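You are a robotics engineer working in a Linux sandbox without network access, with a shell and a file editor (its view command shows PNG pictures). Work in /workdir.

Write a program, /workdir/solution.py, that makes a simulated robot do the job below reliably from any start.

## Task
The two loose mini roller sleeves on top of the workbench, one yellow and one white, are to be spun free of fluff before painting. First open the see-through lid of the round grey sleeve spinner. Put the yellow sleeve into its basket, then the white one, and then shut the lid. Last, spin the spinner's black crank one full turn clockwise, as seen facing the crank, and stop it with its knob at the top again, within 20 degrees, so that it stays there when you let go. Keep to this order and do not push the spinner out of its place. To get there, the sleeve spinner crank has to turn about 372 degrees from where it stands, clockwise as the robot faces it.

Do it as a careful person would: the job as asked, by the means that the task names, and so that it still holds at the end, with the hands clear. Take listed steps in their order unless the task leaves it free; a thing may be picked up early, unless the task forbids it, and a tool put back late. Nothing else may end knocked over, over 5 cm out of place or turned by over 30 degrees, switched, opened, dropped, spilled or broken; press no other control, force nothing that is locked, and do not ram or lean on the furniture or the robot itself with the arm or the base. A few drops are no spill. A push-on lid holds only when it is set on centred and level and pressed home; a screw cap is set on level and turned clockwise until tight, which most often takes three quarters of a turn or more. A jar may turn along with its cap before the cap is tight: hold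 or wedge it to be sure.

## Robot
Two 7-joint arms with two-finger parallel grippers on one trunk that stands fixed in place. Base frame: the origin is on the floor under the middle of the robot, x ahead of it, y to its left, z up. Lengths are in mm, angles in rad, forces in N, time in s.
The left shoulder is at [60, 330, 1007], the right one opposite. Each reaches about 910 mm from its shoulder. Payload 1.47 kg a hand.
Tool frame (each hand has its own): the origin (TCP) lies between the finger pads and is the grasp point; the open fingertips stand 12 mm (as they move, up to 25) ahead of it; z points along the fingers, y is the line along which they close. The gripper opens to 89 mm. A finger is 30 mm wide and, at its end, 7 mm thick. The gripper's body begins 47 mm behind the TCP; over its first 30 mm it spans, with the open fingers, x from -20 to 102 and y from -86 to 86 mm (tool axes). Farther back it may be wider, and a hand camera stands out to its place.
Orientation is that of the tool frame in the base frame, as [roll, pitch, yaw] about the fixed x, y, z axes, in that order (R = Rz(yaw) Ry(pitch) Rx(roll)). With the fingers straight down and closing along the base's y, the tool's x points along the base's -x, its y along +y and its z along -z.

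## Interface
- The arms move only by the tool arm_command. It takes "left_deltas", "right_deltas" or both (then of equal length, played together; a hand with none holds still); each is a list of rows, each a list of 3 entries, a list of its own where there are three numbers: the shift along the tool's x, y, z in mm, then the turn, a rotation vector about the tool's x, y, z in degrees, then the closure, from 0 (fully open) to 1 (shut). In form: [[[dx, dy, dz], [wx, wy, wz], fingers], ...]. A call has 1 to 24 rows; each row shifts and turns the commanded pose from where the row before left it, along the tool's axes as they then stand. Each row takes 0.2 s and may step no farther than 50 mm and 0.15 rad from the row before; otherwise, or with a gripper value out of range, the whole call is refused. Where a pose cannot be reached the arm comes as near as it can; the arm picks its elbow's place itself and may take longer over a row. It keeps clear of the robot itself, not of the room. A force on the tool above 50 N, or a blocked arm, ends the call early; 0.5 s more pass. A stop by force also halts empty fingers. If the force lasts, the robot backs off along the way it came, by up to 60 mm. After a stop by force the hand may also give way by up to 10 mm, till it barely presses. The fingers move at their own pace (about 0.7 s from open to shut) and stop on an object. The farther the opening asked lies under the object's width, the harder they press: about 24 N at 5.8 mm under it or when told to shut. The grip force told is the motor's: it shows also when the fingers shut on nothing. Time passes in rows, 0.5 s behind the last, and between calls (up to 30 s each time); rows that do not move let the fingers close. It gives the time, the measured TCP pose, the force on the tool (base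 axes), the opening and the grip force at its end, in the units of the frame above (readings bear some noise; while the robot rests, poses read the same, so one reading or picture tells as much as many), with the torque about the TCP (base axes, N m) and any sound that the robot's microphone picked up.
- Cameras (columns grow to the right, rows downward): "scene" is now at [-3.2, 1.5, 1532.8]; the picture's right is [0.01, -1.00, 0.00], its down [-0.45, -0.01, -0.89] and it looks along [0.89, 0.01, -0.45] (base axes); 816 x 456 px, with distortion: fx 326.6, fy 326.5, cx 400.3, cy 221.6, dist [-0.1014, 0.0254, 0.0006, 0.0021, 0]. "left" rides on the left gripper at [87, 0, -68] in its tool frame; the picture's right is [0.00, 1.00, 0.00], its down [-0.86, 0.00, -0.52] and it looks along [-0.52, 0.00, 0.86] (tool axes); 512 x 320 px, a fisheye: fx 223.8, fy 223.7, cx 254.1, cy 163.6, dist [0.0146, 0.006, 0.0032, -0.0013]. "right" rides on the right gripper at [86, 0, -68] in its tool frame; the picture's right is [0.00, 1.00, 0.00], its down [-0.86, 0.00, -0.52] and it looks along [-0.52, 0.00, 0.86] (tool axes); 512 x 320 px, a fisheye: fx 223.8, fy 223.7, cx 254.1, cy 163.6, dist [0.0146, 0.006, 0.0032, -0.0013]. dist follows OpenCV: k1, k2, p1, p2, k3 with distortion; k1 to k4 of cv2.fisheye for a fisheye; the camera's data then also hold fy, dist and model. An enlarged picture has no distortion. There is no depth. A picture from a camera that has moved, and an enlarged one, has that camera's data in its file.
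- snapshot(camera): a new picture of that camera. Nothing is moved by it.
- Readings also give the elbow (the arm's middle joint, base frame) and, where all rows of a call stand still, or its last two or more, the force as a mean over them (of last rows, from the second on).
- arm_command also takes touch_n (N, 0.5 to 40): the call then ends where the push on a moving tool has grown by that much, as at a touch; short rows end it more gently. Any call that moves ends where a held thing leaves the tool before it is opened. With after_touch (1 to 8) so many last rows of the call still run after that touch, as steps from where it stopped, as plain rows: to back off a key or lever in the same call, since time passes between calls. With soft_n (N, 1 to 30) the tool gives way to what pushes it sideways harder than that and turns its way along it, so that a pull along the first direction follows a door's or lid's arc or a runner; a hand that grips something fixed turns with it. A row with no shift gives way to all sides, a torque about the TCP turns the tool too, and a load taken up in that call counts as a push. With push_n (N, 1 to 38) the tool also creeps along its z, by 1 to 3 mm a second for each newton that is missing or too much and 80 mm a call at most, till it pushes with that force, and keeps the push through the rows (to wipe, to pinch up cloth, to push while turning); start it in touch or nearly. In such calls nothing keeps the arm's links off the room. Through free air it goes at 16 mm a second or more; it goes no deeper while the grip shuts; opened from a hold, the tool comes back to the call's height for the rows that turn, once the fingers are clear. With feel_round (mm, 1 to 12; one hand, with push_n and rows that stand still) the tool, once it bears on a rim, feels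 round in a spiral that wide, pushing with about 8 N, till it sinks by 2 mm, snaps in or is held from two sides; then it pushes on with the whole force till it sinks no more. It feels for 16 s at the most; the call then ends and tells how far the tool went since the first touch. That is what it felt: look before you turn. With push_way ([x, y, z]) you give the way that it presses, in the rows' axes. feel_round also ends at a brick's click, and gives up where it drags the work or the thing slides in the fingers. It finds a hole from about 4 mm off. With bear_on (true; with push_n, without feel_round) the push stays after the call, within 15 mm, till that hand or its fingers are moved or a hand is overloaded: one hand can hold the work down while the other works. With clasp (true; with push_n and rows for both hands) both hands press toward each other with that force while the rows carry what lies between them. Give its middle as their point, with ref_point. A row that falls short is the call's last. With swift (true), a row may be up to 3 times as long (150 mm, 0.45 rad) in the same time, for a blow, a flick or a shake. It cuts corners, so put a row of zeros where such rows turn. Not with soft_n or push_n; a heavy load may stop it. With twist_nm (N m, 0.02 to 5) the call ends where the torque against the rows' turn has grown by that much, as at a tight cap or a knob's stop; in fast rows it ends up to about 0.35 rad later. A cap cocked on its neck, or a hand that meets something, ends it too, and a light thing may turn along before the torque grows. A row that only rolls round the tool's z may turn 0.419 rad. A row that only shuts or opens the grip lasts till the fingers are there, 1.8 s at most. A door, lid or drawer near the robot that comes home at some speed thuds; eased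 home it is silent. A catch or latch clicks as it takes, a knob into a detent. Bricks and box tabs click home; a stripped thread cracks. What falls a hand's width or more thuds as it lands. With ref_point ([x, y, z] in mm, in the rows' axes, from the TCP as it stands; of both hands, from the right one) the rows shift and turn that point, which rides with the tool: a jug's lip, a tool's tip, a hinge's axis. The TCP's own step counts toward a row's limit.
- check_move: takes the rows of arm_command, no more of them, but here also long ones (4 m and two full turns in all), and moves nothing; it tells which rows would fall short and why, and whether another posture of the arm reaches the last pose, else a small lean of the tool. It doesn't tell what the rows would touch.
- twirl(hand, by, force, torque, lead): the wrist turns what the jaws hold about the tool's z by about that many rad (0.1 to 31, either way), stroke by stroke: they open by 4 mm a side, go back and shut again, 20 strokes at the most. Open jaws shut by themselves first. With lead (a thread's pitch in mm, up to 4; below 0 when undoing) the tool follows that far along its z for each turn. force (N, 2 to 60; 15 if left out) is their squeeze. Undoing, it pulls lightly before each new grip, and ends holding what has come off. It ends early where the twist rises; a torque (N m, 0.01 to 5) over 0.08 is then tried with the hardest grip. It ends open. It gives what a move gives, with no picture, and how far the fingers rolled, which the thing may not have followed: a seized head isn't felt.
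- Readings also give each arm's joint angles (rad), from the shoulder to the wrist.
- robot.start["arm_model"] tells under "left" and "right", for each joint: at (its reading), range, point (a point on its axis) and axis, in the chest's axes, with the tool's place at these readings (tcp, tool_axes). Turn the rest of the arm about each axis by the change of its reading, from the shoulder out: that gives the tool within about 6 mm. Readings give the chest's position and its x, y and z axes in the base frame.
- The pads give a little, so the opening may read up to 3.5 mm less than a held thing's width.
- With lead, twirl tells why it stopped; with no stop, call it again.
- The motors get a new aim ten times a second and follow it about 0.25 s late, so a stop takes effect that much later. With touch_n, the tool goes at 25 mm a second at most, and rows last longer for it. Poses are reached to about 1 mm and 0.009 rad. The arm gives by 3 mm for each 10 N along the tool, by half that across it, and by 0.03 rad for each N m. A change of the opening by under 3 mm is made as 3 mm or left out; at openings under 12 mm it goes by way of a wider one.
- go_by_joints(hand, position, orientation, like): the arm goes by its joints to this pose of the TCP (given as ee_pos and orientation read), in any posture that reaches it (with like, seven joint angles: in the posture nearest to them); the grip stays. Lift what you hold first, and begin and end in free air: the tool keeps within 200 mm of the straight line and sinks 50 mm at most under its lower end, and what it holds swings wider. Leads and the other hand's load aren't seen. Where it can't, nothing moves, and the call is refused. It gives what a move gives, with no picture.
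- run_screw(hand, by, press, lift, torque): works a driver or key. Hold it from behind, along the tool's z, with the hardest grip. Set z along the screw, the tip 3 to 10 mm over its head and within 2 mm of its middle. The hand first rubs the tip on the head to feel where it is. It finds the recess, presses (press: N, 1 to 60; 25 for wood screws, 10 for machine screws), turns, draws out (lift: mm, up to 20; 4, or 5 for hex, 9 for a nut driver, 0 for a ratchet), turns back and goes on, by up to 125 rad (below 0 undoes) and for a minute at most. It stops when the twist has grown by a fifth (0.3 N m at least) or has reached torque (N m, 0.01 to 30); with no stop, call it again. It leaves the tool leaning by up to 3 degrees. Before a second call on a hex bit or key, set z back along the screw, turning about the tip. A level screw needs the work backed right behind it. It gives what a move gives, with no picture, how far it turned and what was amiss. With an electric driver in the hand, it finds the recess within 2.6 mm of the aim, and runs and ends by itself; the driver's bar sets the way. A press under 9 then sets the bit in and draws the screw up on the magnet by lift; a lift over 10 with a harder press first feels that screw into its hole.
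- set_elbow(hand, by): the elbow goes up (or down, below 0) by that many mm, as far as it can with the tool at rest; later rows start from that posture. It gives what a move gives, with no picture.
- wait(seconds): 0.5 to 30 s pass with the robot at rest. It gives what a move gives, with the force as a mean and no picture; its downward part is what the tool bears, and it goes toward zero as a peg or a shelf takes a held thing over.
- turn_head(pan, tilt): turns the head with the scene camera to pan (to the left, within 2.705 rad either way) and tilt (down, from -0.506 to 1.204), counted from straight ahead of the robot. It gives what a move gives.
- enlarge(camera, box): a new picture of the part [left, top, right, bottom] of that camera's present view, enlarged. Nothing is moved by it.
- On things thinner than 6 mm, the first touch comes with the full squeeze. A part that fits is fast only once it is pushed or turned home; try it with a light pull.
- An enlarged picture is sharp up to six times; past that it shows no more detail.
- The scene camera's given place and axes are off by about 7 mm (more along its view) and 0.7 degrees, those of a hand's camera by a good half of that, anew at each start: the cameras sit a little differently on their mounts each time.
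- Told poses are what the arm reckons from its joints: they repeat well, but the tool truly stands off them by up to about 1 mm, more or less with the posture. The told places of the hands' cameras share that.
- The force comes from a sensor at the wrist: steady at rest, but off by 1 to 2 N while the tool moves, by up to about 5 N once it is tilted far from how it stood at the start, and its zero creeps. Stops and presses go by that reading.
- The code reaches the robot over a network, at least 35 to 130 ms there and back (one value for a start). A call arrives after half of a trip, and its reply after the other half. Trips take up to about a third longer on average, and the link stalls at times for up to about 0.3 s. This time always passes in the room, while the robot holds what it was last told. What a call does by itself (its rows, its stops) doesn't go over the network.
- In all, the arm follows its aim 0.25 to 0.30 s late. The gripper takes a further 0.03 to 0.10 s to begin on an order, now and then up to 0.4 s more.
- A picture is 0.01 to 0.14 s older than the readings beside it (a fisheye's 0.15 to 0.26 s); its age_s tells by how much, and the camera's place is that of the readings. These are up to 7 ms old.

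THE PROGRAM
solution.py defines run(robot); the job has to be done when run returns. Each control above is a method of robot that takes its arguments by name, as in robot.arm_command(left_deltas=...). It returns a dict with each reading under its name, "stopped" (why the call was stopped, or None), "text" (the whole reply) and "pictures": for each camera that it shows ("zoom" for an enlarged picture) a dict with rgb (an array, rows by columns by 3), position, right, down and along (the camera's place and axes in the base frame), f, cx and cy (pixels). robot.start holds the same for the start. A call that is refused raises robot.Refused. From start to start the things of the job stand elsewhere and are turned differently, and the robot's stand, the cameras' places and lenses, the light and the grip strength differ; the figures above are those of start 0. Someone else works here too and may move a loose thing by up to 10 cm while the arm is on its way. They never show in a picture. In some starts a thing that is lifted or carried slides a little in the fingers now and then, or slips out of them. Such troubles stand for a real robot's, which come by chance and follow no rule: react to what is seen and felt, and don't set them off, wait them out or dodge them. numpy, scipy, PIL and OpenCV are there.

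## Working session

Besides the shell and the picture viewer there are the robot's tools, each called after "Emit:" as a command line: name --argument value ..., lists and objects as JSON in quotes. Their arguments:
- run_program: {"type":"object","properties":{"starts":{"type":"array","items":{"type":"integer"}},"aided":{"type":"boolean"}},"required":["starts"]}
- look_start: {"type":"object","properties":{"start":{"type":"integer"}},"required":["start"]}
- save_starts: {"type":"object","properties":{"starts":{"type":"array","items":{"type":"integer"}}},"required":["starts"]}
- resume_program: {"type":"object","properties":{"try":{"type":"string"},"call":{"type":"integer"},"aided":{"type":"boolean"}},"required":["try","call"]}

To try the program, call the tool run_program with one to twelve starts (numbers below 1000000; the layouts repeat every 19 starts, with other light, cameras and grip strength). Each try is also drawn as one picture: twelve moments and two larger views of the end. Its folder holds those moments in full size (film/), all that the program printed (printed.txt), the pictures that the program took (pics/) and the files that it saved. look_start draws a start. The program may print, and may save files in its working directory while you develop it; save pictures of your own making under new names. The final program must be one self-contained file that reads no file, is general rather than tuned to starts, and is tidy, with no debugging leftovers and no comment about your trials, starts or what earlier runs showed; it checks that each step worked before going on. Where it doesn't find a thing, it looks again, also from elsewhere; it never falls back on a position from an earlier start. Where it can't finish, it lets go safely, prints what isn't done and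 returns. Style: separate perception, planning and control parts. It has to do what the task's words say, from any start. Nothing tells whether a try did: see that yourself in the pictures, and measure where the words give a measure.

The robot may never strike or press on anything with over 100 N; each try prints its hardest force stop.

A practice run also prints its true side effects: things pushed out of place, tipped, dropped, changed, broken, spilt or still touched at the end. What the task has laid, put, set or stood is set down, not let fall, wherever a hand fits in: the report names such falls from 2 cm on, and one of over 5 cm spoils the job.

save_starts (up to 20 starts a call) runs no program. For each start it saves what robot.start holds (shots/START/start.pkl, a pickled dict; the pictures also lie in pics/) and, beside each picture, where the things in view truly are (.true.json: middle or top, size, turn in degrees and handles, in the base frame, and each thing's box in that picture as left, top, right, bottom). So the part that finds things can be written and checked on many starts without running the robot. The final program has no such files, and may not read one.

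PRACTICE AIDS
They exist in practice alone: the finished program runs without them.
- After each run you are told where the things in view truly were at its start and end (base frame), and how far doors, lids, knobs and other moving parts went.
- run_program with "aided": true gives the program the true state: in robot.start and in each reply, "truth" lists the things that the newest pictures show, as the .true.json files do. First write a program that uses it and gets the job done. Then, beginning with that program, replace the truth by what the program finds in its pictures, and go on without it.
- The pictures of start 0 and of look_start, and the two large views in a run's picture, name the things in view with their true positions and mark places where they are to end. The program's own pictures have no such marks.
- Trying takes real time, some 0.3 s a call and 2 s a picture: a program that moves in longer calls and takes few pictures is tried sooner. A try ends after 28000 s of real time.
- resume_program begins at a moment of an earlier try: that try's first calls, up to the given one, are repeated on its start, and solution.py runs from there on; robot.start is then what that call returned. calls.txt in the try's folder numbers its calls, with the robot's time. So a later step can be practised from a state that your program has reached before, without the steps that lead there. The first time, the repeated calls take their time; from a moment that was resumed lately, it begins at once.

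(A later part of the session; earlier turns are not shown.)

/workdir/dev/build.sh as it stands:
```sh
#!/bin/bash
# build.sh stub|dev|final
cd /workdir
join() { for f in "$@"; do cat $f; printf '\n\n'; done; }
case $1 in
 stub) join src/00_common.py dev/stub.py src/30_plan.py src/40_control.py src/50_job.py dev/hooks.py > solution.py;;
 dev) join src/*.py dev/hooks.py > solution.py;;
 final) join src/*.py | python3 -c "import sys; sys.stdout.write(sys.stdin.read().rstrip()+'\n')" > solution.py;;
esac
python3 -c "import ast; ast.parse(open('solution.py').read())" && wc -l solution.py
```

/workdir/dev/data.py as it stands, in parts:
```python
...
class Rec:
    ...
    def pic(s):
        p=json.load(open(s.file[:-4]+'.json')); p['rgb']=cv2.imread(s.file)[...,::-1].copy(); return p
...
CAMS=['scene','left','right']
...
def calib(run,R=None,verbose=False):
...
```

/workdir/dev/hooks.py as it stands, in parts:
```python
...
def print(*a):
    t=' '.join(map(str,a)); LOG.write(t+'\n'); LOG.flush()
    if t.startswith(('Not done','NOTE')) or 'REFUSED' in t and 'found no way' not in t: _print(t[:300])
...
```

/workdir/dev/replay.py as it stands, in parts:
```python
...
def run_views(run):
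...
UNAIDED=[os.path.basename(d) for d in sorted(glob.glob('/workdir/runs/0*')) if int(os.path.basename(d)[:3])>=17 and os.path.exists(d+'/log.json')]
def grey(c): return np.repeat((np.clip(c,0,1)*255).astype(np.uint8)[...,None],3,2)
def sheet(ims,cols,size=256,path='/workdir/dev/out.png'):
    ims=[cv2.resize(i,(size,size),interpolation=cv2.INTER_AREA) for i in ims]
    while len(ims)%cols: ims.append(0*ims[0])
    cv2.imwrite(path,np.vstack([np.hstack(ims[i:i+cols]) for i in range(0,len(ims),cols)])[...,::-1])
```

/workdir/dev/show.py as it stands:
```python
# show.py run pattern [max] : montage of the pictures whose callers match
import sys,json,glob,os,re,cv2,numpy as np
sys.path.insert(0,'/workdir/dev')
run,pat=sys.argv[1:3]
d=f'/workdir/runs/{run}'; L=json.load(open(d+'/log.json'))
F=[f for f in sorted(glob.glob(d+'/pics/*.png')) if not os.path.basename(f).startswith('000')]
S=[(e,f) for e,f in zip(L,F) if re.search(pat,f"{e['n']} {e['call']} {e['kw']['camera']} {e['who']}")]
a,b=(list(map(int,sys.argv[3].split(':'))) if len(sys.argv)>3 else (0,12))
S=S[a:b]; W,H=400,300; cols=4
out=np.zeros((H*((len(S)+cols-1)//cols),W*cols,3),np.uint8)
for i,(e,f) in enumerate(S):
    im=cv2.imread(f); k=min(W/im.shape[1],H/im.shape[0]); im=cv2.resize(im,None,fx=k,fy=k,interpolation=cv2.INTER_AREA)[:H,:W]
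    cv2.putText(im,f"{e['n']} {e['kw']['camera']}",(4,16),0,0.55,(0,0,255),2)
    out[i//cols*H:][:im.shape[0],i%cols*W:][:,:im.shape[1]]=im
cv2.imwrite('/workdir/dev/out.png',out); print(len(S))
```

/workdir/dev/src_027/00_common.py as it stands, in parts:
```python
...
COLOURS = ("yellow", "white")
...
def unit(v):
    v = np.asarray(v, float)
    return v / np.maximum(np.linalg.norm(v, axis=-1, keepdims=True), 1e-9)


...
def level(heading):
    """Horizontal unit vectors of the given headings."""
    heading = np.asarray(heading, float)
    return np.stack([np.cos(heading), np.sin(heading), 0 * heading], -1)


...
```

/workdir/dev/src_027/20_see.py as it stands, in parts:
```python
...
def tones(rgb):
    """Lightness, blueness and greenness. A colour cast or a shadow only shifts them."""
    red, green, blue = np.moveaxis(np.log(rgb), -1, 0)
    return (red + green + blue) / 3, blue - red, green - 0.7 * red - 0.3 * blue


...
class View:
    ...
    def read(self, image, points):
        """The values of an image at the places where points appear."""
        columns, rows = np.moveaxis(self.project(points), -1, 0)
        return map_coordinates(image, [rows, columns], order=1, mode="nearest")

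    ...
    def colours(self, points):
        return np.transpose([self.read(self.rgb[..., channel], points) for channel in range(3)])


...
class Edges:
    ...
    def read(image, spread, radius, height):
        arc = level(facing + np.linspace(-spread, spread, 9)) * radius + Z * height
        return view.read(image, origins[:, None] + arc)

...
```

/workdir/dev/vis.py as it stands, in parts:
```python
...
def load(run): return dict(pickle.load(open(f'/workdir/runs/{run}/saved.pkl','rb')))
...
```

View /workdir/dev/out.png

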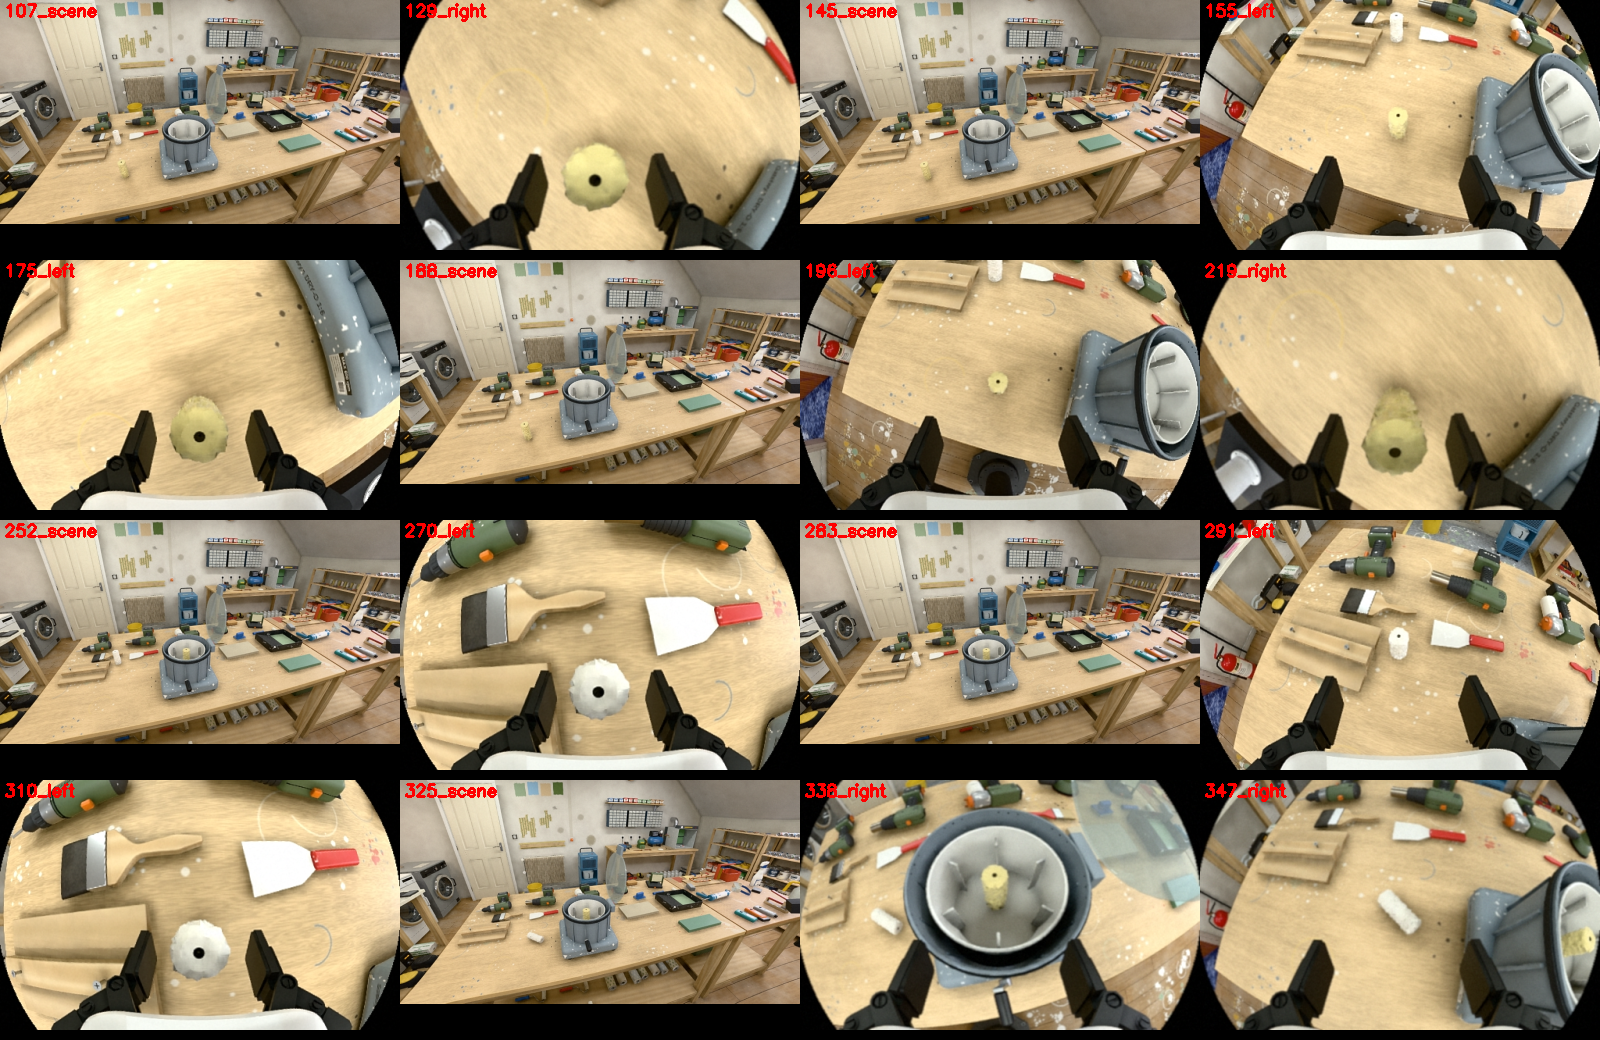

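```bash
cd /workdir; cat dev/replay.py; echo ------; cat dev/l2.py; echo ------; cat dev/scen.sh dev/scen_slip.py; ls runs | tr '\n' ' '
```

```text
# offline copies of the views of unaided runs, with the run's own calibration
exec(open('/workdir/dev/data.py').read())
import re
def run_views(run):
    R=records(run); cache=f'/workdir/runs/{run}/calib.pkl'
    if not os.path.exists(cache):
        r0=[r for r in R if r.cam=='scene' and not r.zoom][0]
        sp,c0=search_spinner(mkview(r0),grid(np.array([0,0,880.]),1200,8))
        E=Eyes(None); V=[mkview(r) for r in R if r.zoom and 'close_view' in r.who]
        sp=E.calibrate(V,sp)
        pickle.dump((sp.origin,sp.yaw,E.mounts,E.bench_colours),open(cache,'wb'))
    o,yaw,mounts,cols=pickle.load(open(cache,'rb')); E=Eyes(None); E.mounts=mounts; E.bench_colours=cols
    return R,Spinner(o,yaw,radians(-12),LID_OPEN),(lambda r:E.corrected(mkview(r)))
UNAIDED=[os.path.basename(d) for d in sorted(glob.glob('/workdir/runs/0*')) if int(os.path.basename(d)[:3])>=17 and os.path.exists(d+'/log.json')]
def grey(c): return np.repeat((np.clip(c,0,1)*255).astype(np.uint8)[...,None],3,2)
def sheet(ims,cols,size=256,path='/workdir/dev/out.png'):
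    ims=[cv2.resize(i,(size,size),interpolation=cv2.INTER_AREA) for i in ims]
    while len(ims)%cols: ims.append(0*ims[0])
    cv2.imwrite(path,np.vstack([np.hstack(ims[i:i+cols]) for i in range(0,len(ims),cols)])[...,::-1])
------
exec(open('/workdir/dev/data.py').read())
from vis import project
def col(p,P,im):
    uv=project(p,P).round().astype(int); H,W=p['rgb'].shape[:2]
    ok=(uv[:,0]>=0)&(uv[:,1]>=0)&(uv[:,0]<W)&(uv[:,1]<H)&((P-p['position'])@p['along']>0)
    return im[uv[ok,1],uv[ok,0]]
M=np.array([[1/3,1/3,1/3],[-1,0,1],[-.7,1,-.3]]).T
rng=np.random.default_rng(0)
for run in RUNS:
    R=records(run)
    r=[r for r in R if r.zoom and 'find_spinner' in r.who][1]; p=r.pic; sp=r.sp
    im=np.log(cv2.GaussianBlur(p['rgb'].astype(np.float32),(0,0),1)+10)@M
    B=col(p,sp.to_base([(x,y,0) for x in range(-200,100,10) for y in list(range(170,400,10))]),im); b=np.median(B,0)
    s=f"{run:12s} wood sd {1.48*np.median(np.abs(B-b),0)*100}"
    for c in r.sl:
        C=col(p,c+rng.uniform(-1,1,(100,3))*[5,5,30],im)-b; s+=f"  {np.median(C,0)*100} sd {C.std(0)*100}"
    r=[r for r in R if r.zoom and 'find_spinner' in r.who][0]; p=r.pic; sp=r.sp
    im=np.log(cv2.GaussianBlur(p['rgb'].astype(np.float32),(0,0),1)+10)@M
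    d=heading_of(np.array(p['position'])-sp.origin)
    for rad,zs in ((117,[120,140,160,180]),(122,[217]),(60,[236])):
        C=col(p,np.array([sp.origin+level(d+a)*rad+Z*z for a in np.linspace(-1,1,20) for z in zs]),im)-b; s+=f"  {np.median(C,0)*100}"
    np.set_printoptions(precision=0); print(s)
------
#!/bin/bash
cd /workdir; dev/build.sh dev; cat dev/scen_$1.py >> solution.py

# scenario: each sleeve falls once, at a random moment
_pick=Job.pick
def pick(self,colour):
    if not hasattr(self,'rng'):
        self.rng=np.random.default_rng(int(np.asarray(self.robot.start['pictures']['scene']['rgb']).sum())); self.fell=set()
    arm=_pick(self,colour)
    if arm and colour not in self.fell:
        self.fell.add(colour); arm.countdown=self.rng.choice([0,0,0,0,0,1,2,3]); arm.share=self.rng.uniform(0.05,1)
    return arm
Job.pick=pick
_follow=Arm.follow
def due(a):
    if a.load is None or getattr(a,'countdown',-1)<0: return False
    a.countdown-=1; return a.countdown<0
def drop(a):
    l=a.load; c=l.out_of(a.place,a.axes); print('NOTE drop from',c.centre.round(),c.axis); a.load=None; _follow(a,[a.pose]*3,opening=42.); a.load=l; a.stopped='the held thing left'
def follow(a,path,*k,**kw):
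    if np.linalg.norm(path[-1].place-a.place)>20 and due(a):
        _follow(a,[between(a.pose,path[0],a.share)],*k,**kw); drop(a); return False
    return _follow(a,path,*k,**kw)
Arm.follow=follow
_gtp=Arm.go_to_posture
def gtp(a,j):
    _gtp(a,j)
    if due(a): drop(a); raise Trouble('held thing')
Arm.go_to_posture=gtp
_print0=_print
def _print(t,*k):
    if not t.startswith(('NOTE search','NOTE sleeve_in_basket')): _print0(t,*k)
002_start18 003_start0 004_start0 005_start0 006_start0 007_start0 008_start0 009_start0 010_start0 011_start0 012_start0 012_start13 012_start18 012_start2 013_start1 013_start10 013_start13 013_start14 013_start3 013_start7 014_start0 015_start13 015_start4 015_start5 015_start6 015_start8 016_start11 016_start12 016_start13 016_start15 016_start9 017_start0 018_start13 018_start14 018_start16 018_start17 019_start20 019_start21 019_start22 019_start23 019_start24 019_start37 020_start17 020_start21 021_start25 021_start26 021_start27 021_start28 021_start29 021_start30 021_start31 021_start34 021_start35 021_start41 022_start1 022_start12 022_start4 022_start6 023_start0 023_start18 024_start0 024_start18 025_start1 025_start2 025_start3 025_start4 025_start5 025_start6 026_start10 026_start11 026_start12 026_start13 026_start4 026_start7 026_start8 026_start9 027_start19 027_start32 027_start33 027_start36 027_start38 027_start39 027_start40 027_start42 027_start43 027_start44 027_start45 027_start46 028_start33 
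```

```bash
cd /workdir; cat dev/data.py; cat > dev/s1.py <<'E'
# every hand-camera search view: what the guesses and merits are, against the truth
exec(open('/workdir/dev/replay.py').read())
n=0
for run in UNAIDED:
    L=json.load(open(f'/workdir/runs/{run}/log.json'))
    k=[e for e in L if 'sleeve_on_bench' in e['who'] and e['call']=='snapshot']
    if k: print(run,len(k),sum(bool(e['truth']) for e in k)); n+=len(k)
print(n)
E
python3 dev/s1.py
```

```text
import glob, json, os, sys, time, pickle
import numpy as np, cv2
np.set_printoptions(precision=2,suppress=True,linewidth=190)
for f in sorted(glob.glob('/workdir/src/[0-3]*.py')): exec(compile(open(f).read(),f,'exec'))
sys.path.insert(0,'/workdir/dev')
from vis import montage
class Rec:
    def __init__(s,e,f):
        s.__dict__.update(e); s.file=f; s.cam=e['kw']['camera']; s.zoom=e['call']=='enlarge'
    @property
    def pic(s):
        p=json.load(open(s.file[:-4]+'.json')); p['rgb']=cv2.imread(s.file)[...,::-1].copy(); return p
def true_spinner(truth,old):
    c=[t for t in truth if t['name'].endswith('crank')]; l=[t for t in truth if t['name'].endswith('spinner lid')]
    sp=old
    if c:
        c=c[0]; yaw=np.round(heading_of(c['axis'])/(pi/4))*pi/4
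        sp=Spinner(np.array(c['pivot'])-turn(Z,yaw)@[-130,20,75],yaw,radians(c['now']-180),old.lid if old else 0)
    if l and sp: sp=replace(sp,lid=radians(l[0]['now']))
    return sp
def records(run):
    d=f'/workdir/runs/{run}'; L=json.load(open(d+'/log.json'))
    F=[f for f in sorted(glob.glob(d+'/pics/*.png')) if not os.path.basename(f).startswith('000')]
    R=[Rec(e,f) for e,f in zip(L,F)]; sp=None; sl=[]
    for r in R:
        assert ('zoom' in r.file)==r.zoom,(run,r.n,r.file)
        sp=r.sp=true_spinner(r.truth or [],sp)
        r.seen=[t for t in r.truth or [] if t['name'].endswith('sleeve')]
        if len(r.seen)==2: sl=[np.array(t['centre'],float) for t in r.seen]
        elif len(r.seen)==1 and sl:
            sl=list(sl); c=np.array(r.seen[0]['centre'],float); sl[int(np.argmin([np.linalg.norm(c-x) for x in sl]))]=c
        r.sl=sl; r.run=run
    return R
RUNS=[os.path.basename(d) for d in sorted(glob.glob('/workdir/runs/01[2356]_*'))]
def arm_pose(r):
    s=r.state; return Waypoint(np.array(s[r.cam+'_ee_pos']),Rotation.from_euler('xyz',s[r.cam+'_orientation']).as_matrix(),s[r.cam+'_grip_width'])
def mkview(r): return View.of(r.cam,r.pic,() if r.cam=='scene' else hand_solids(arm_pose(r)))
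def bench_pts(sp): return sp.to_base([(x,y,0) for x in range(-200,100,10) for y in list(range(-330,-170,10))+list(range(170,400,10))])
def overlay(view,solids,reach=4,scale=1,blink=False):
    im=cv2.resize(view.lens['rgb'],None,fx=scale,fy=scale,interpolation=cv2.INTER_CUBIC)
    def dot(P,c,r=1):
        for u,v in (view.project(P)+.5)*scale-.5:
            if abs(u)+abs(v)<1e4: cv2.circle(im,(int(u*16),int(v*16)),r*16,c,-1,cv2.LINE_AA,4)
    for s in solids:
        if s.cue:
            e=Edges(view,s,solids,reach); P=e.blend@s.corners; h=e.hits()
            dot(P[h],(0,255,0)); dot(P[~h&e.found],(255,0,255)); dot(P[~e.found],(255,0,0))
    if blink:
        for b in view.blinkers: dot(trace(view,b.corners)[0]@b.corners,(0,255,255))
    return im
CAMS=['scene','left','right']
SPREAD=np.r_[30,30,30,.1,.2,.02,[4,4,8,.007,.007,.005],[3.5,3.5,4.5,.007,.007,.005]*2]
def calib(run,R=None,verbose=False):
    R=R or records(run)
    r0=[r for r in R if r.cam=='scene' and not r.zoom][0]
    sp,c0=search_spinner(mkview(r0),grid(np.array([0,0,880.]),1200,8))
    V=[[r for r in R if r.zoom and 'find_spinner' in r.who][0]]+[r for r in R if r.zoom and ('hand_view<survey' in r.who)]
    views=[mkview(r) for r in V]
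    col={c:bench_colour([v for v in views if v.camera==c],sp.origin) for c in CAMS}
    views=[v.balanced(col[v.camera]) for v in views]
    pic=lambda ch:([v.remounted(ch[6+6*CAMS.index(v.camera):][:6]) for v in views],spinner_solids(changed_spinner(sp,ch)))
    ch,hits=fit_outlines(pic,SPREAD,(24,18,12,8,5,3,3)); sp=changed_spinner(sp,ch); T=r0.sp
    if verbose: print(run,(sp.origin-T.origin).round(1),np.degrees([sp.yaw-T.yaw,wrap(sp.crank-T.crank),sp.lid-T.lid]).round(1),[round(float(agreement(h)),2) for h in hits],[c.round() for c in col.values()])
    M=dict(zip(CAMS,ch[6:].reshape(3,6)))
    return sp,(lambda r:mkview(r).remounted(M[r.cam]).balanced(col[r.cam]))
017_start0 3 0
019_start21 2 0
021_start34 9 0
023_start0 10 10
023_start18 19 19
024_start0 4 3
024_start18 4 4
025_start1 1 1
025_start2 2 2
025_start3 41 41
025_start4 13 13
025_start5 2 2
025_start6 1 1
026_start10 2 2
026_start11 5 5
026_start12 14 2
026_start13 39 39
026_start4 21 21
026_start7 57 57
026_start8 4 4
026_start9 2 2
028_start33 1 0
256
```

```bash
cd /workdir; cat > dev/s2.py <<'E'
exec(open('/workdir/dev/replay.py').read())
R,sp,mk=run_views('026_start4')
k=[i for i,r in enumerate(R) if 'sleeve_on_bench' in r.who and not r.zoom]
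r=R[k[0]]; print(json.dumps(r.seen)[:1500]); print(R[k[0]+1].kw,R[k[0]+1].pic['rgb'].shape,R[k[0]+1].pic['f'],R[k[0]+2].kw,R[k[0]+2].pic['rgb'].shape,R[k[0]+2].pic['f'])
E
python3 dev/s2.py; grep -n -E "FIT|sleeve_on_bench|standing_sleeve|NOTE" runs/026_start12/log.txt | grep -v -E "^[0-9]+:[0-9]+ t=" | cut -c1-170 | sed -n 1,90p
```

```text
[{"name": "new mini sleeve", "centre": [620.0, 152.0, 897.0], "size": [36.0, 36.0, 100.0], "yaw": -172.0, "tilt": 90, "foot_top_z": [875.0, 919.0]}, {"name": "new mini sleeve", "centre": [648.0, 239.0, 930.0], "size": [36.0, 36.0, 100.0], "yaw": 4.0, "tilt": 0, "foot_top_z": [880.0, 980.0]}]
{'camera': 'right', 'box': [82.0, 0.0, 421.0, 320.0]} (512, 512, 3) 214.7 {'camera': 'right', 'box': [202.0, 109.0, 308.0, 215.0]} (512, 512, 3) 1041.6
10:   FIT scene yellow [762.94 239.45 930.95] [0. 0. 1.] 1.58
11:  = standing_sleeve ['yellow'] Sleeve(centre=array([762.94, 239.45, 930.95]), axis=array([0., 0., 1.]))
13:   FIT scene white [662.38  58.8  930.95] [0. 0. 1.] 1.45
14:  = standing_sleeve ['white'] Sleeve(centre=array([662.38,  58.8 , 930.95]), axis=array([0., 0., 1.]))
83:   FIT scene yellow [765.55 241.91 930.42] [0. 0. 1.] 1.62
84:  = standing_sleeve ['yellow'] Sleeve(centre=array([765.55, 241.91, 930.42]), axis=array([0., 0., 1.]))
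86:   FIT scene white [664.34  60.34 930.42] [0. 0. 1.] 1.46
87:  = standing_sleeve ['white'] Sleeve(centre=array([664.34,  60.34, 930.42]), axis=array([0., 0., 1.]))
116:   FIT scene yellow [765.69 241.98 930.42] [0. 0. 1.] 1.62
117:  = standing_sleeve ['yellow'] Sleeve(centre=array([765.69, 241.98, 930.42]), axis=array([0., 0., 1.]))
119:   FIT scene white [664.37  60.4  930.42] [0. 0. 1.] 1.46
120:  = standing_sleeve ['white'] Sleeve(centre=array([664.37,  60.4 , 930.42]), axis=array([0., 0., 1.]))
128:   FIT scene yellow [765.56 241.94 930.42] [0. 0. 1.] 1.62
129:  = standing_sleeve ['yellow'] Sleeve(centre=array([765.56, 241.94, 930.42]), axis=array([0., 0., 1.]))
131:   FIT scene white [664.37  60.39 930.42] [0. 0. 1.] 1.46
132:  = standing_sleeve ['white'] Sleeve(centre=array([664.37,  60.39, 930.42]), axis=array([0., 0., 1.]))
143:   FIT left yellow [767.53 244.16 930.42] [0. 0. 1.] 1.69
149:   FIT left yellow [768.04 244.26 930.42] [0. 0. 1.] 1.71
155:   FIT left yellow [769.09 243.92 930.42] [0. 0. 1.] 1.65
167:NOTE drop from [ 629. -114. 1214.] [-0.23  0.18  0.96]
181:   FIT scene yellow [ 811.88 -133.16  930.42] [0. 0. 1.] 0.15
183:   FIT scene yellow [ 847.88 -139.16  930.42] [0. 0. 1.] 0.16
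185:   FIT scene yellow [1337.11  160.11  930.42] [0. 0. 1.] 0.45
186:  = standing_sleeve ['yellow'] None
188:   FIT scene white [664.38  60.39 930.42] [0. 0. 1.] 1.46
189:  = standing_sleeve ['white'] Sleeve(centre=array([664.38,  60.39, 930.42]), axis=array([0., 0., 1.]))
205:NOTE search ('yellow',)
217:   FIT scene white [664.37  60.4  930.42] [0. 0. 1.] 1.46
218:  = standing_sleeve ['white'] Sleeve(centre=array([664.37,  60.4 , 930.42]), axis=array([0., 0., 1.]))
228:   FIT left white [666.63  62.51 930.42] [0. 0. 1.] 1.71
234:   FIT left white [667.07  62.09 930.42] [0. 0. 1.] 1.71
240:   FIT left white [667.69  61.08 930.42] [0. 0. 1.] 1.71
249:NOTE drop from [ 664.   62. 1151.] [0.01 0.   1.  ]
263:   FIT scene white [ 869.51 -384.86  930.42] [0. 0. 1.] 0.4
265:   FIT scene white [865.88 -91.16 930.42] [0. 0. 1.] 0.13
267:   FIT scene white [700.69  82.7  930.42] [0. 0. 1.] 0.49
268:  = standing_sleeve ['white'] None
282:NOTE sleeve_in_basket ['white'] None
293:   FIT right white [723.82  98.26 898.42] [0.87 0.49 0.  ] 1.54
294:  = sleeve_on_bench ['white'] Sleeve(centre=array([723.82,  98.26, 898.42]), axis=array([0.87, 0.49, 0.  ]))
296:NOTE search ('white',)
312:   FIT left white [726.51 100.73 898.42] [-0.88 -0.48  0.  ] 1.53
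318:   FIT left white [726.45 100.7  898.42] [-0.87 -0.49  0.  ] 1.37
324:   FIT left white [726.95 101.29 898.42] [-0.87 -0.49  0.  ] 1.59
360:   FIT scene white [498.84 127.76 930.42] [0. 0. 1.] 1.55
361:  = standing_sleeve ['white'] Sleeve(centre=array([498.84, 127.76, 930.42]), axis=array([0., 0., 1.]))
372:   FIT left white [151.88 286.84 898.42] [-0.71  0.71  0.  ] 0.16
374:   FIT left white [ 259.88 -187.16  898.42] [0.26 0.97 0.  ] 0.07
376:   FIT left white [ 271.88 -157.16  930.42] [0. 0. 1.] 0.08
378:   FIT left white [175.88 262.84 930.42] [0. 0. 1.] 0.15
379:  = sleeve_on_bench ['white'] None
387:   FIT left white [ 307.88 -163.16  898.42] [0. 1. 0.] 0.11
389:   FIT left white [223.88 250.84 898.42] [-0.71  0.71  0.  ] 0.07
391:   FIT left white [336.03  49.51 930.42] [0. 0. 1.] 0.33
393:   FIT left white [ 319.88 -121.16  930.42] [0. 0. 1.] 0.06
394:  = sleeve_on_bench ['white'] None
405:   FIT left white [950.38 393.04 898.42] [1.   0.05 0.  ] 0.69
407:   FIT left white [1325.2   160.07  898.42] [-0.44  0.9   0.  ] 0.43
409:   FIT left white [934.82 123.32 930.42] [0. 0. 1.] 0.33
411:   FIT left white [613.88 316.84 930.42] [0. 0. 1.] 0.19
412:  = sleeve_on_bench ['white'] None
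423:   FIT left white [247.88 286.84 898.42] [-0.5   0.87  0.  ] 0.17
425:   FIT left white [795.9  -89.21 898.42] [-0.01  1.    0.  ] 0.74
427:   FIT left white [271.88 262.84 930.42] [0. 0. 1.] 0.08
429:   FIT left white [ 367.88 -103.16  930.42] [0. 0. 1.] 0.09
430:  = sleeve_on_bench ['white'] None
442:   FIT left white [917.73 155.18 898.42] [-0.17  0.99  0.  ] 0.4
444:   FIT left white [987.43 395.77 898.42] [1.   0.05 0.  ] 0.49
446:   FIT left white [920.99 172.78 930.42] [0. 0. 1.] 0.12
448:   FIT left white [541.88 280.84 930.42] [0. 0. 1.] 0.16
449:  = sleeve_on_bench ['white'] None
465:   FIT left white [517.45 161.06 898.42] [0.45 0.89 0.  ] 0.96
467:   FIT left white [ 177.48 -337.74  898.42] [ 1.   -0.02  0.  ] 1.0
469:   FIT left white [500.61 127.37 930.42] [0. 0. 1.] 0.99
471:   FIT left white [ 302.83 -140.17  930.42] [0. 0. 1.] 0.84
472:  = sleeve_on_bench ['white'] None
493:   FIT right white [ 481.88 -121.16  898.42] [0. 1. 0.] 0.2
495:   FIT right white [ 775.76 -647.28  898.42] [-0.05  1.    0.  ] 0.56
497:   FIT right white [ 481.88 -163.16  930.42] [0. 0. 1.] 0.2
499:   FIT right white [ 426.58 -385.15  930.42] [0. 0. 1.] 0.0
500:  = sleeve_on_bench ['white'] None
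515:   FIT right white [953.28 388.31 898.42] [1.   0.05 0.  ] 0.28
517:   FIT right white [241.88 412.84 898.42] [-0.97  0.26  0.  ] 0.18
519:   FIT right white [283.88 394.84 930.42] [0. 0. 1.] 0.15
521:   FIT right white [481.88 118.84 930.42] [0. 0. 1.] 0.22
522:  = sleeve_on_bench ['white'] None
540:   FIT left white [1110.62 -206.46  898.42] [ 1.   -0.02  0.  ] 0.5
542:   FIT left white [1142.43 -175.66  898.42] [1.   0.07 0.  ] 0.41
544:   FIT left white [679.88  16.84 930.42] [0. 0. 1.] 0.05
546:   FIT left white [817.88  82.84 930.42] [0. 0. 1.] 0.07
```

```bash
cd /workdir; sed -n 362,372p runs/026_start12/log.txt | cut -c1-250; python3 dev/show.py 026_start12 'snapshot.*sleeve_on_bench' 0:12
```

```text
PLAN left 0.25 None [ 0.49 -0.65  0.4   2.32 -0.62  1.07  1.32] 
244 t=332.2 cpu=41 go_by_joints go_to_posture<gtp<travel<<genexpr><move<go_to_start l p=[248.8, 477.5, 1303.6] F=[0.2, 0.1, 0.1] w=47.2 q=[ 0.35 -0.87 -0.23  1.74 -0.52  1.94 -0.39] dq=0.04
245 t=334.1 cpu=41 go_by_joints go_to_posture<gtp<travel<<genexpr><move<go_to_start l p=[367.1, 296.9, 1273.3] F=[0.2, 0.0, 0.2] w=47.2 q=[ 0.4  -0.77  0.1   2.03 -0.56  1.5   0.46] dq=0.04
246 t=336.0 cpu=41 go_by_joints go_to_posture<gtp<travel<<genexpr><move<go_to_start l p=[377.8, 96.5, 1158.2] F=[0.4, -0.1, 0.2] w=47.2 q=[ 0.48 -0.65  0.41  2.32 -0.62  1.07  1.32] dq=0.01
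247 t=337.5 cpu=41 arm_command follow<follow<go_to_start<gts<look_from<look_down_on l p=[377.8, 96.8, 1158.4] F=[0.3, 0.0, 0.1] w=88.4 q=[ 0.48 -0.66  0.4   2.32 -0.62  1.06  1.31]
ARRIVED dq=0.01 balls=2
248 t=338.6 cpu=41 wait look<sleeve_on_bench<g<search<g<put_in
249 t=None cpu=41 snapshot look<sleeve_on_bench<g<search<g<put_in 
250 t=None cpu=41 enlarge enlarge<sleeve_on_bench<g<search<g<put_in 
251 t=None cpu=41 enlarge enlarge<best_sleeve<sleeve_on_bench<g<search<g 
   FIT left white [151.88 286.84 898.42] [-0.71  0.71  0.  ] 0.16
12
```

View /workdir/dev/out.png

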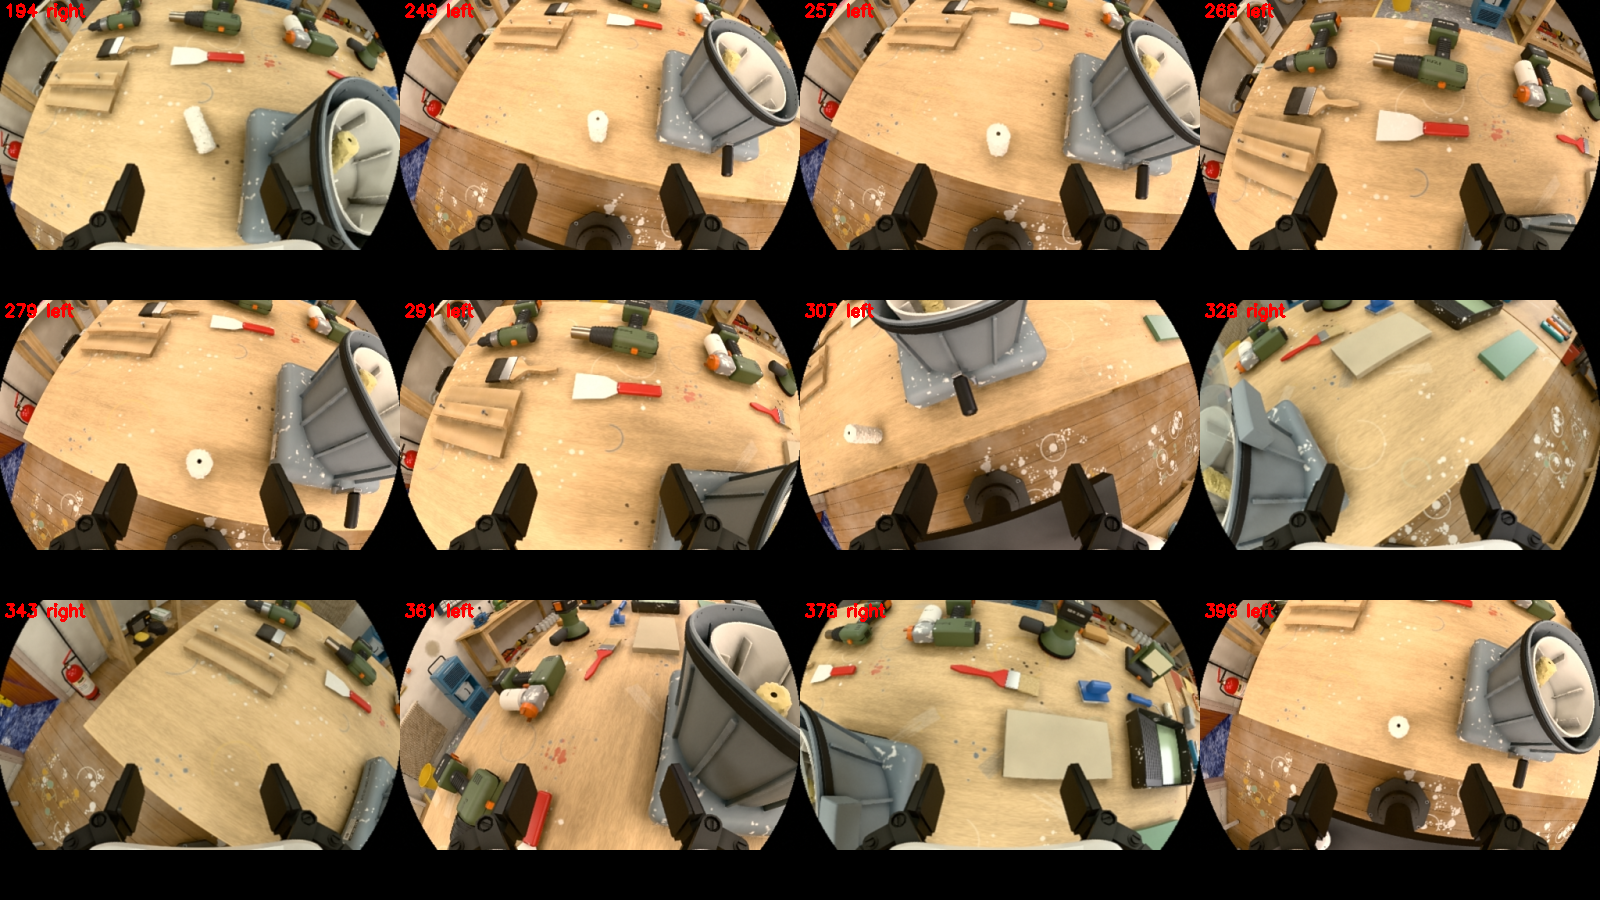

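```bash
cd /workdir; cat > dev/s3.py <<'E'
exec(open('/workdir/dev/replay.py').read())
ims=[]
for run,ns,cue in (('026_start12',(195,250,280,308),'white'),('026_start4',None,'yellow')):
    R,sp,mk=run_views(run)
    k=[i+1 for i,r in enumerate(R) if 'sleeve_on_bench' in r.who and not r.zoom]
    k=[i for i in k if R[i].n in ns] if ns else k[:4]
    for i in k:
        v=mk(R[i]); ims+=[v.lens['rgb'],grey(v.cues[cue])]
    print(run,pickle.load(open(f'/workdir/runs/{run}/calib.pkl','rb'))[3])
sheet(ims,4,380)
E
python3 dev/s3.py
```

```text
026_start12 {'left': array([236.38, 186.9 , 128.86], dtype=float32), 'right': array([212.16, 180.57, 126.58], dtype=float32), 'scene': array([217.69, 183.96, 135.27], dtype=float32)}
026_start4 {'scene': array([185.33, 170.99, 143.18], dtype=float32), 'left': array([173.59, 160.67, 129.89], dtype=float32), 'right': array([189.14, 165.63, 127.62], dtype=float32)}
```

View /workdir/dev/out.png

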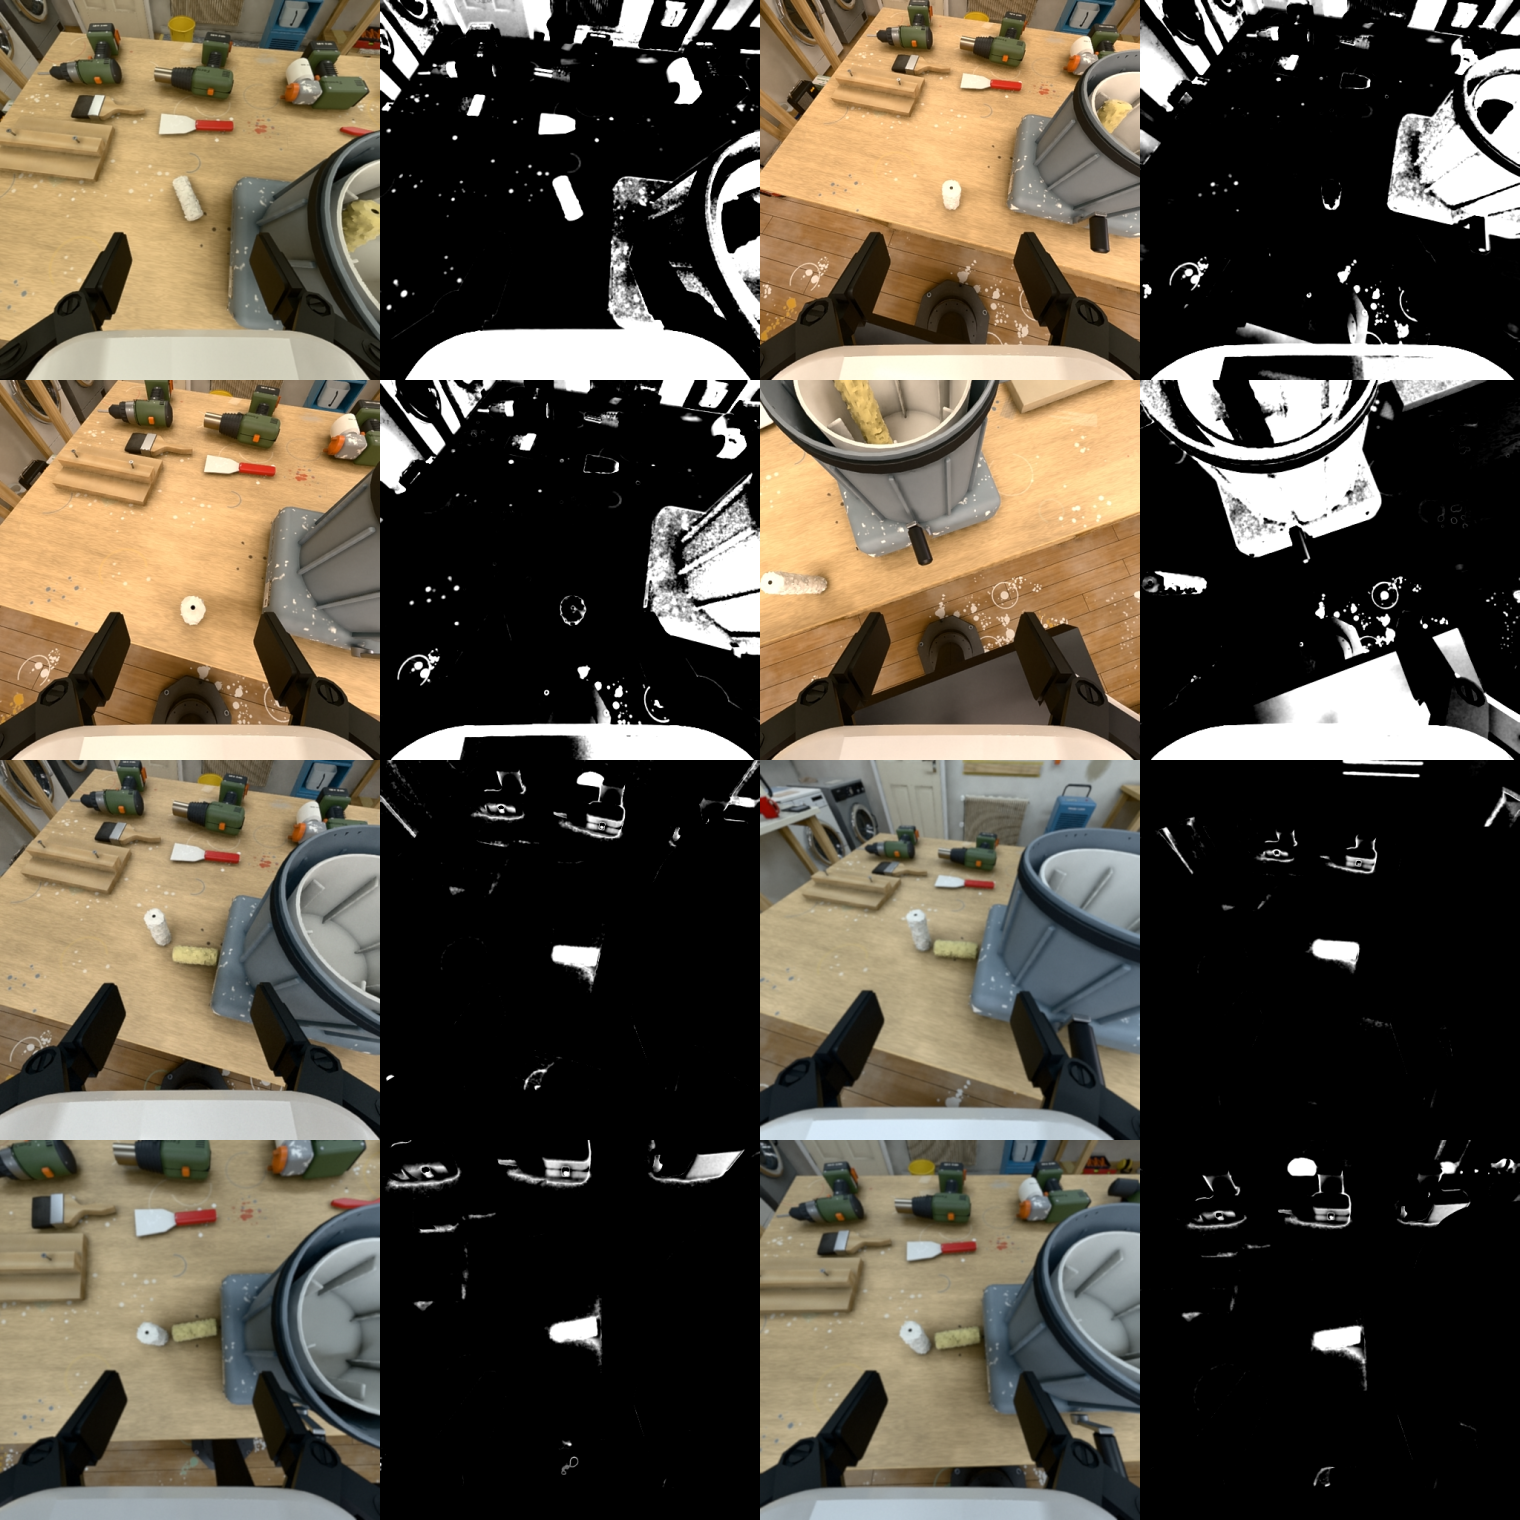

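```bash
cd /workdir; cat > dev/s4.py <<'E'
exec(open('/workdir/dev/replay.py').read())
R,sp,mk=run_views('026_start12')
r=[r for r in R if r.n==280][0]; v=mk(r)
P=np.array([500.6,127.4,980])+level(np.arange(8)*pi/4)*11
print((v.colours(P)-10).round()); print(np.transpose(tones(v.colours(P)/np.float32([236.4,186.9,128.9]))))
from multiprocessing import Pool
def f(run):
    try:
        run_views(run); c=pickle.load(open(f'/workdir/runs/{run}/calib.pkl','rb'))[3]
        return run,[(c[k]-10).round().astype(int).tolist() for k in CAMS]
    except Exception as e: return run,repr(e)
seen=set()
with Pool(8) as p:
    for run,c in p.map(f,UNAIDED):
        s=run.split('_')[1]
        if s not in seen: print(run,c)
        seen.add(s)
E
nproc; time python3 dev/s4.py
```

```text
2
[[254. 249. 214.]
 [255. 253. 218.]
 [255. 252. 217.]
 [253. 243. 208.]
 [254. 246. 212.]
 [255. 246. 211.]
 [255. 239. 206.]
 [253. 239. 204.]]
[[0.33 0.44 0.08]
 [0.34 0.46 0.09]
 [0.34 0.45 0.09]
 [0.31 0.42 0.07]
 [0.32 0.43 0.08]
 [0.32 0.42 0.07]
 [0.31 0.4  0.06]
 [0.3  0.4  0.06]]
017_start0 [[192, 172, 137], [193, 170, 134], [211, 175, 134]]
018_start13 [[191, 171, 131], [189, 176, 137], [195, 166, 123]]
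018_start14 [[230, 197, 165], [215, 192, 153], [236, 207, 166]]
018_start16 [[215, 179, 134], [167, 152, 120], [206, 187, 146]]
018_start17 [[202, 184, 135], [182, 162, 120], [190, 170, 127]]
019_start20 [[175, 158, 124], [172, 148, 112], [170, 149, 114]]
019_start21 [[173, 156, 122], [176, 158, 119], [179, 162, 126]]
019_start22 [[211, 190, 151], [199, 172, 130], [223, 197, 153]]
019_start23 [[181, 159, 121], [167, 150, 118], [181, 160, 123]]
019_start24 [[217, 190, 140], [180, 154, 113], [174, 153, 115]]
019_start37 [[172, 152, 114], [173, 154, 118], [178, 153, 113]]
021_start25 [[185, 166, 124], [206, 175, 126], [184, 155, 111]]
021_start26 [[166, 146, 107], [161, 147, 110], [176, 147, 103]]
021_start27 [[231, 201, 156], [206, 179, 136], [238, 196, 144]]
021_start28 [[172, 151, 115], [174, 146, 108], [179, 153, 115]]
021_start29 [[192, 167, 125], [190, 169, 129], [226, 201, 152]]
021_start30 [[199, 176, 136], [164, 149, 118], [162, 148, 117]]
021_start31 [[172, 157, 128], [197, 171, 133], [208, 185, 147]]
021_start34 [[181, 155, 109], [169, 145, 102], [170, 151, 110]]
021_start35 [[198, 173, 132], [195, 172, 135], [205, 185, 143]]
021_start41 [[184, 169, 131], [202, 178, 134], [205, 182, 140]]
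022_start1 [[179, 161, 121], [173, 155, 117], [188, 162, 123]]
022_start12 [[208, 174, 125], [240, 188, 127], [202, 170, 116]]
022_start4 [[175, 161, 133], [164, 151, 120], [179, 156, 118]]
022_start6 [[193, 165, 119], [193, 163, 115], [183, 169, 128]]
023_start18 [[189, 167, 121], [206, 174, 123], [164, 145, 105]]
025_start2 [[209, 169, 120], [184, 154, 111], [194, 167, 122]]
025_start3 [[229, 196, 146], [205, 181, 134], [204, 176, 132]]
025_start5 [[202, 179, 138], [178, 162, 121], [178, 162, 122]]
026_start10 [[174, 150, 105], [173, 150, 106], [193, 160, 106]]
026_start11 [[195, 175, 133], [179, 161, 123], [180, 165, 127]]
026_start7 AssertionError(('026_start7', 91, '/workdir/runs/026_start7/pics/1010_zoom.png'))
026_start8 [[215, 187, 139], [192, 169, 126], [186, 160, 118]]
026_start9 [[187, 166, 127], [170, 150, 111], [202, 172, 128]]
028_start33 [[219, 189, 141], [244, 215, 160], [233, 205, 155]]
real	0m18.669s
user	0m34.545s
sys	0m1.319s
```

```bash
cd /workdir; sed -n 300,328p src/20_see.py; sed -i 's|F=\[f for f in sorted(glob.glob(d+./pics/\*.png.)) if|F=[f for f in sorted(glob.glob(d+"/pics/*.png"),key=lambda f:int(os.path.basename(f).split("_")[0])) if|' dev/data.py dev/show.py; grep -n "F=\[" dev/data.py dev/show.py
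cat > dev/f1.py <<'E'
# collects every logged sleeve fit with its picture
exec(open('/workdir/dev/replay.py').read())
out=[]
for run in UNAIDED:
    try: R,sp,mk=run_views(run)
    except Exception as e: print(run,e); continue
    byn={r.n:r for r in R}; last=None; truth=None
    for line in open(f'/workdir/runs/{run}/log.txt'):
        m=re.match(r'(\d+) t=\S+ cpu=\S+ (enlarge|snapshot)',line)
        if m: last=byn.get(int(m[1]))
        m=re.match(r'\s+FIT (\w+) (\w+) \[(.*?)\] \[(.*?)\] (\S+)',line)
        if m and last:
            c,a=(np.array(m[i].split(),float) for i in (3,4))
            out.append(dict(run=run,n=last.n,cam=m[1],cue=m[2],c=c,a=unit(a),merit=float(m[5]),who=last.who,seen=last.seen,sl=last.sl))
pickle.dump(out,open('/workdir/dev/fits.pkl','wb')); print(len(out))
for cue in COLOURS:
  for kind in ('standing_sleeve','sleeve_on_bench','sleeve_ahead'):
    m=np.array([o['merit'] for o in out if o['cue']==cue and kind in o['who']])
    print(cue,kind,len(m),np.histogram(m,[-9,.4,.6,.7,.8,.9,1,1.1,1.2,1.4,9])[0])
E
python3 dev/f1.py
```

```text
    return best


def bench_colour(views, origin):
    """The commonest colour of the bench round a spinner."""
    spinner, colours = Solid(rod(origin + Z * LID_TOP / 2, Z, BASE_HIGH[1], LID_TOP / 2)), []
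    for view in views:
        points = grid(origin, 340, 20)
        for screen in (spinner, *view.blinkers):
            points = points[view.shows(points) & np.isinf(screen.entry(view.place, points))]
        colours.append(view.colours(points))
    return commonest(np.concatenate(colours))


def likely_drums(view, origins, count=4):
    """The origins at which the view best shows a drum with a black band that is bluer than the bench round it."""
    origins = origins[view.shows(origins + Z * BAND_LOW) & view.shows(origins + Z * BASE_HIGH[2])]
    facing = np.arctan2(*(view.place - origins)[:, 1::-1].T)[:, None]
    light, blue, _ = tones(view.rgb)

    def read(image, spread, radius, height):
        arc = level(facing + np.linspace(-spread, spread, 9)) * radius + Z * height
        return view.read(image, origins[:, None] + arc)

    band, below, above = (read(light, 1.1, BAND_RADIUS, (BAND_LOW + BAND_HIGH) / 2 + rise) for rise in (0, -25, 28))
    walls = np.concatenate([read(blue, 1.3, DRUM_RADIUS, height) for height in (110, 150, 190)], 1)
    bluer = walls - np.median(read(blue, 1.9, 215, 0), axis=1, keepdims=True)
    score = ramp(np.minimum(below, above) - band, 0, 0.6).mean(1) + ramp(np.abs(bluer - 0.5), 0.3, 0.1).mean(1)
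    return origins[peaks(score, origins, 60, count)]
dev/data.py:23:    F=[f for f in sorted(glob.glob(d+"/pics/*.png"),key=lambda f:int(os.path.basename(f).split("_")[0])) if not os.path.basename(f).startswith('000')]
dev/show.py:6:F=[f for f in sorted(glob.glob(d+"/pics/*.png"),key=lambda f:int(os.path.basename(f).split("_")[0])) if not os.path.basename(f).startswith('000')]
2417
yellow standing_sleeve 343 [71 22 26 18 40 72 12  0  0 82]
yellow sleeve_on_bench 200 [42 51 22 16 12  6 12 12 14 13]
yellow sleeve_ahead 195 [ 0  0  1  0 13 36 40  1  6 98]
white standing_sleeve 431 [ 75  37  11  70  77   1   2   0  27 131]
white sleeve_on_bench 669 [358 152  56  32  26  11   3   1  15  15]
white sleeve_ahead 233 [ 2  1 14 10 15 44 51 12  5 79]
```

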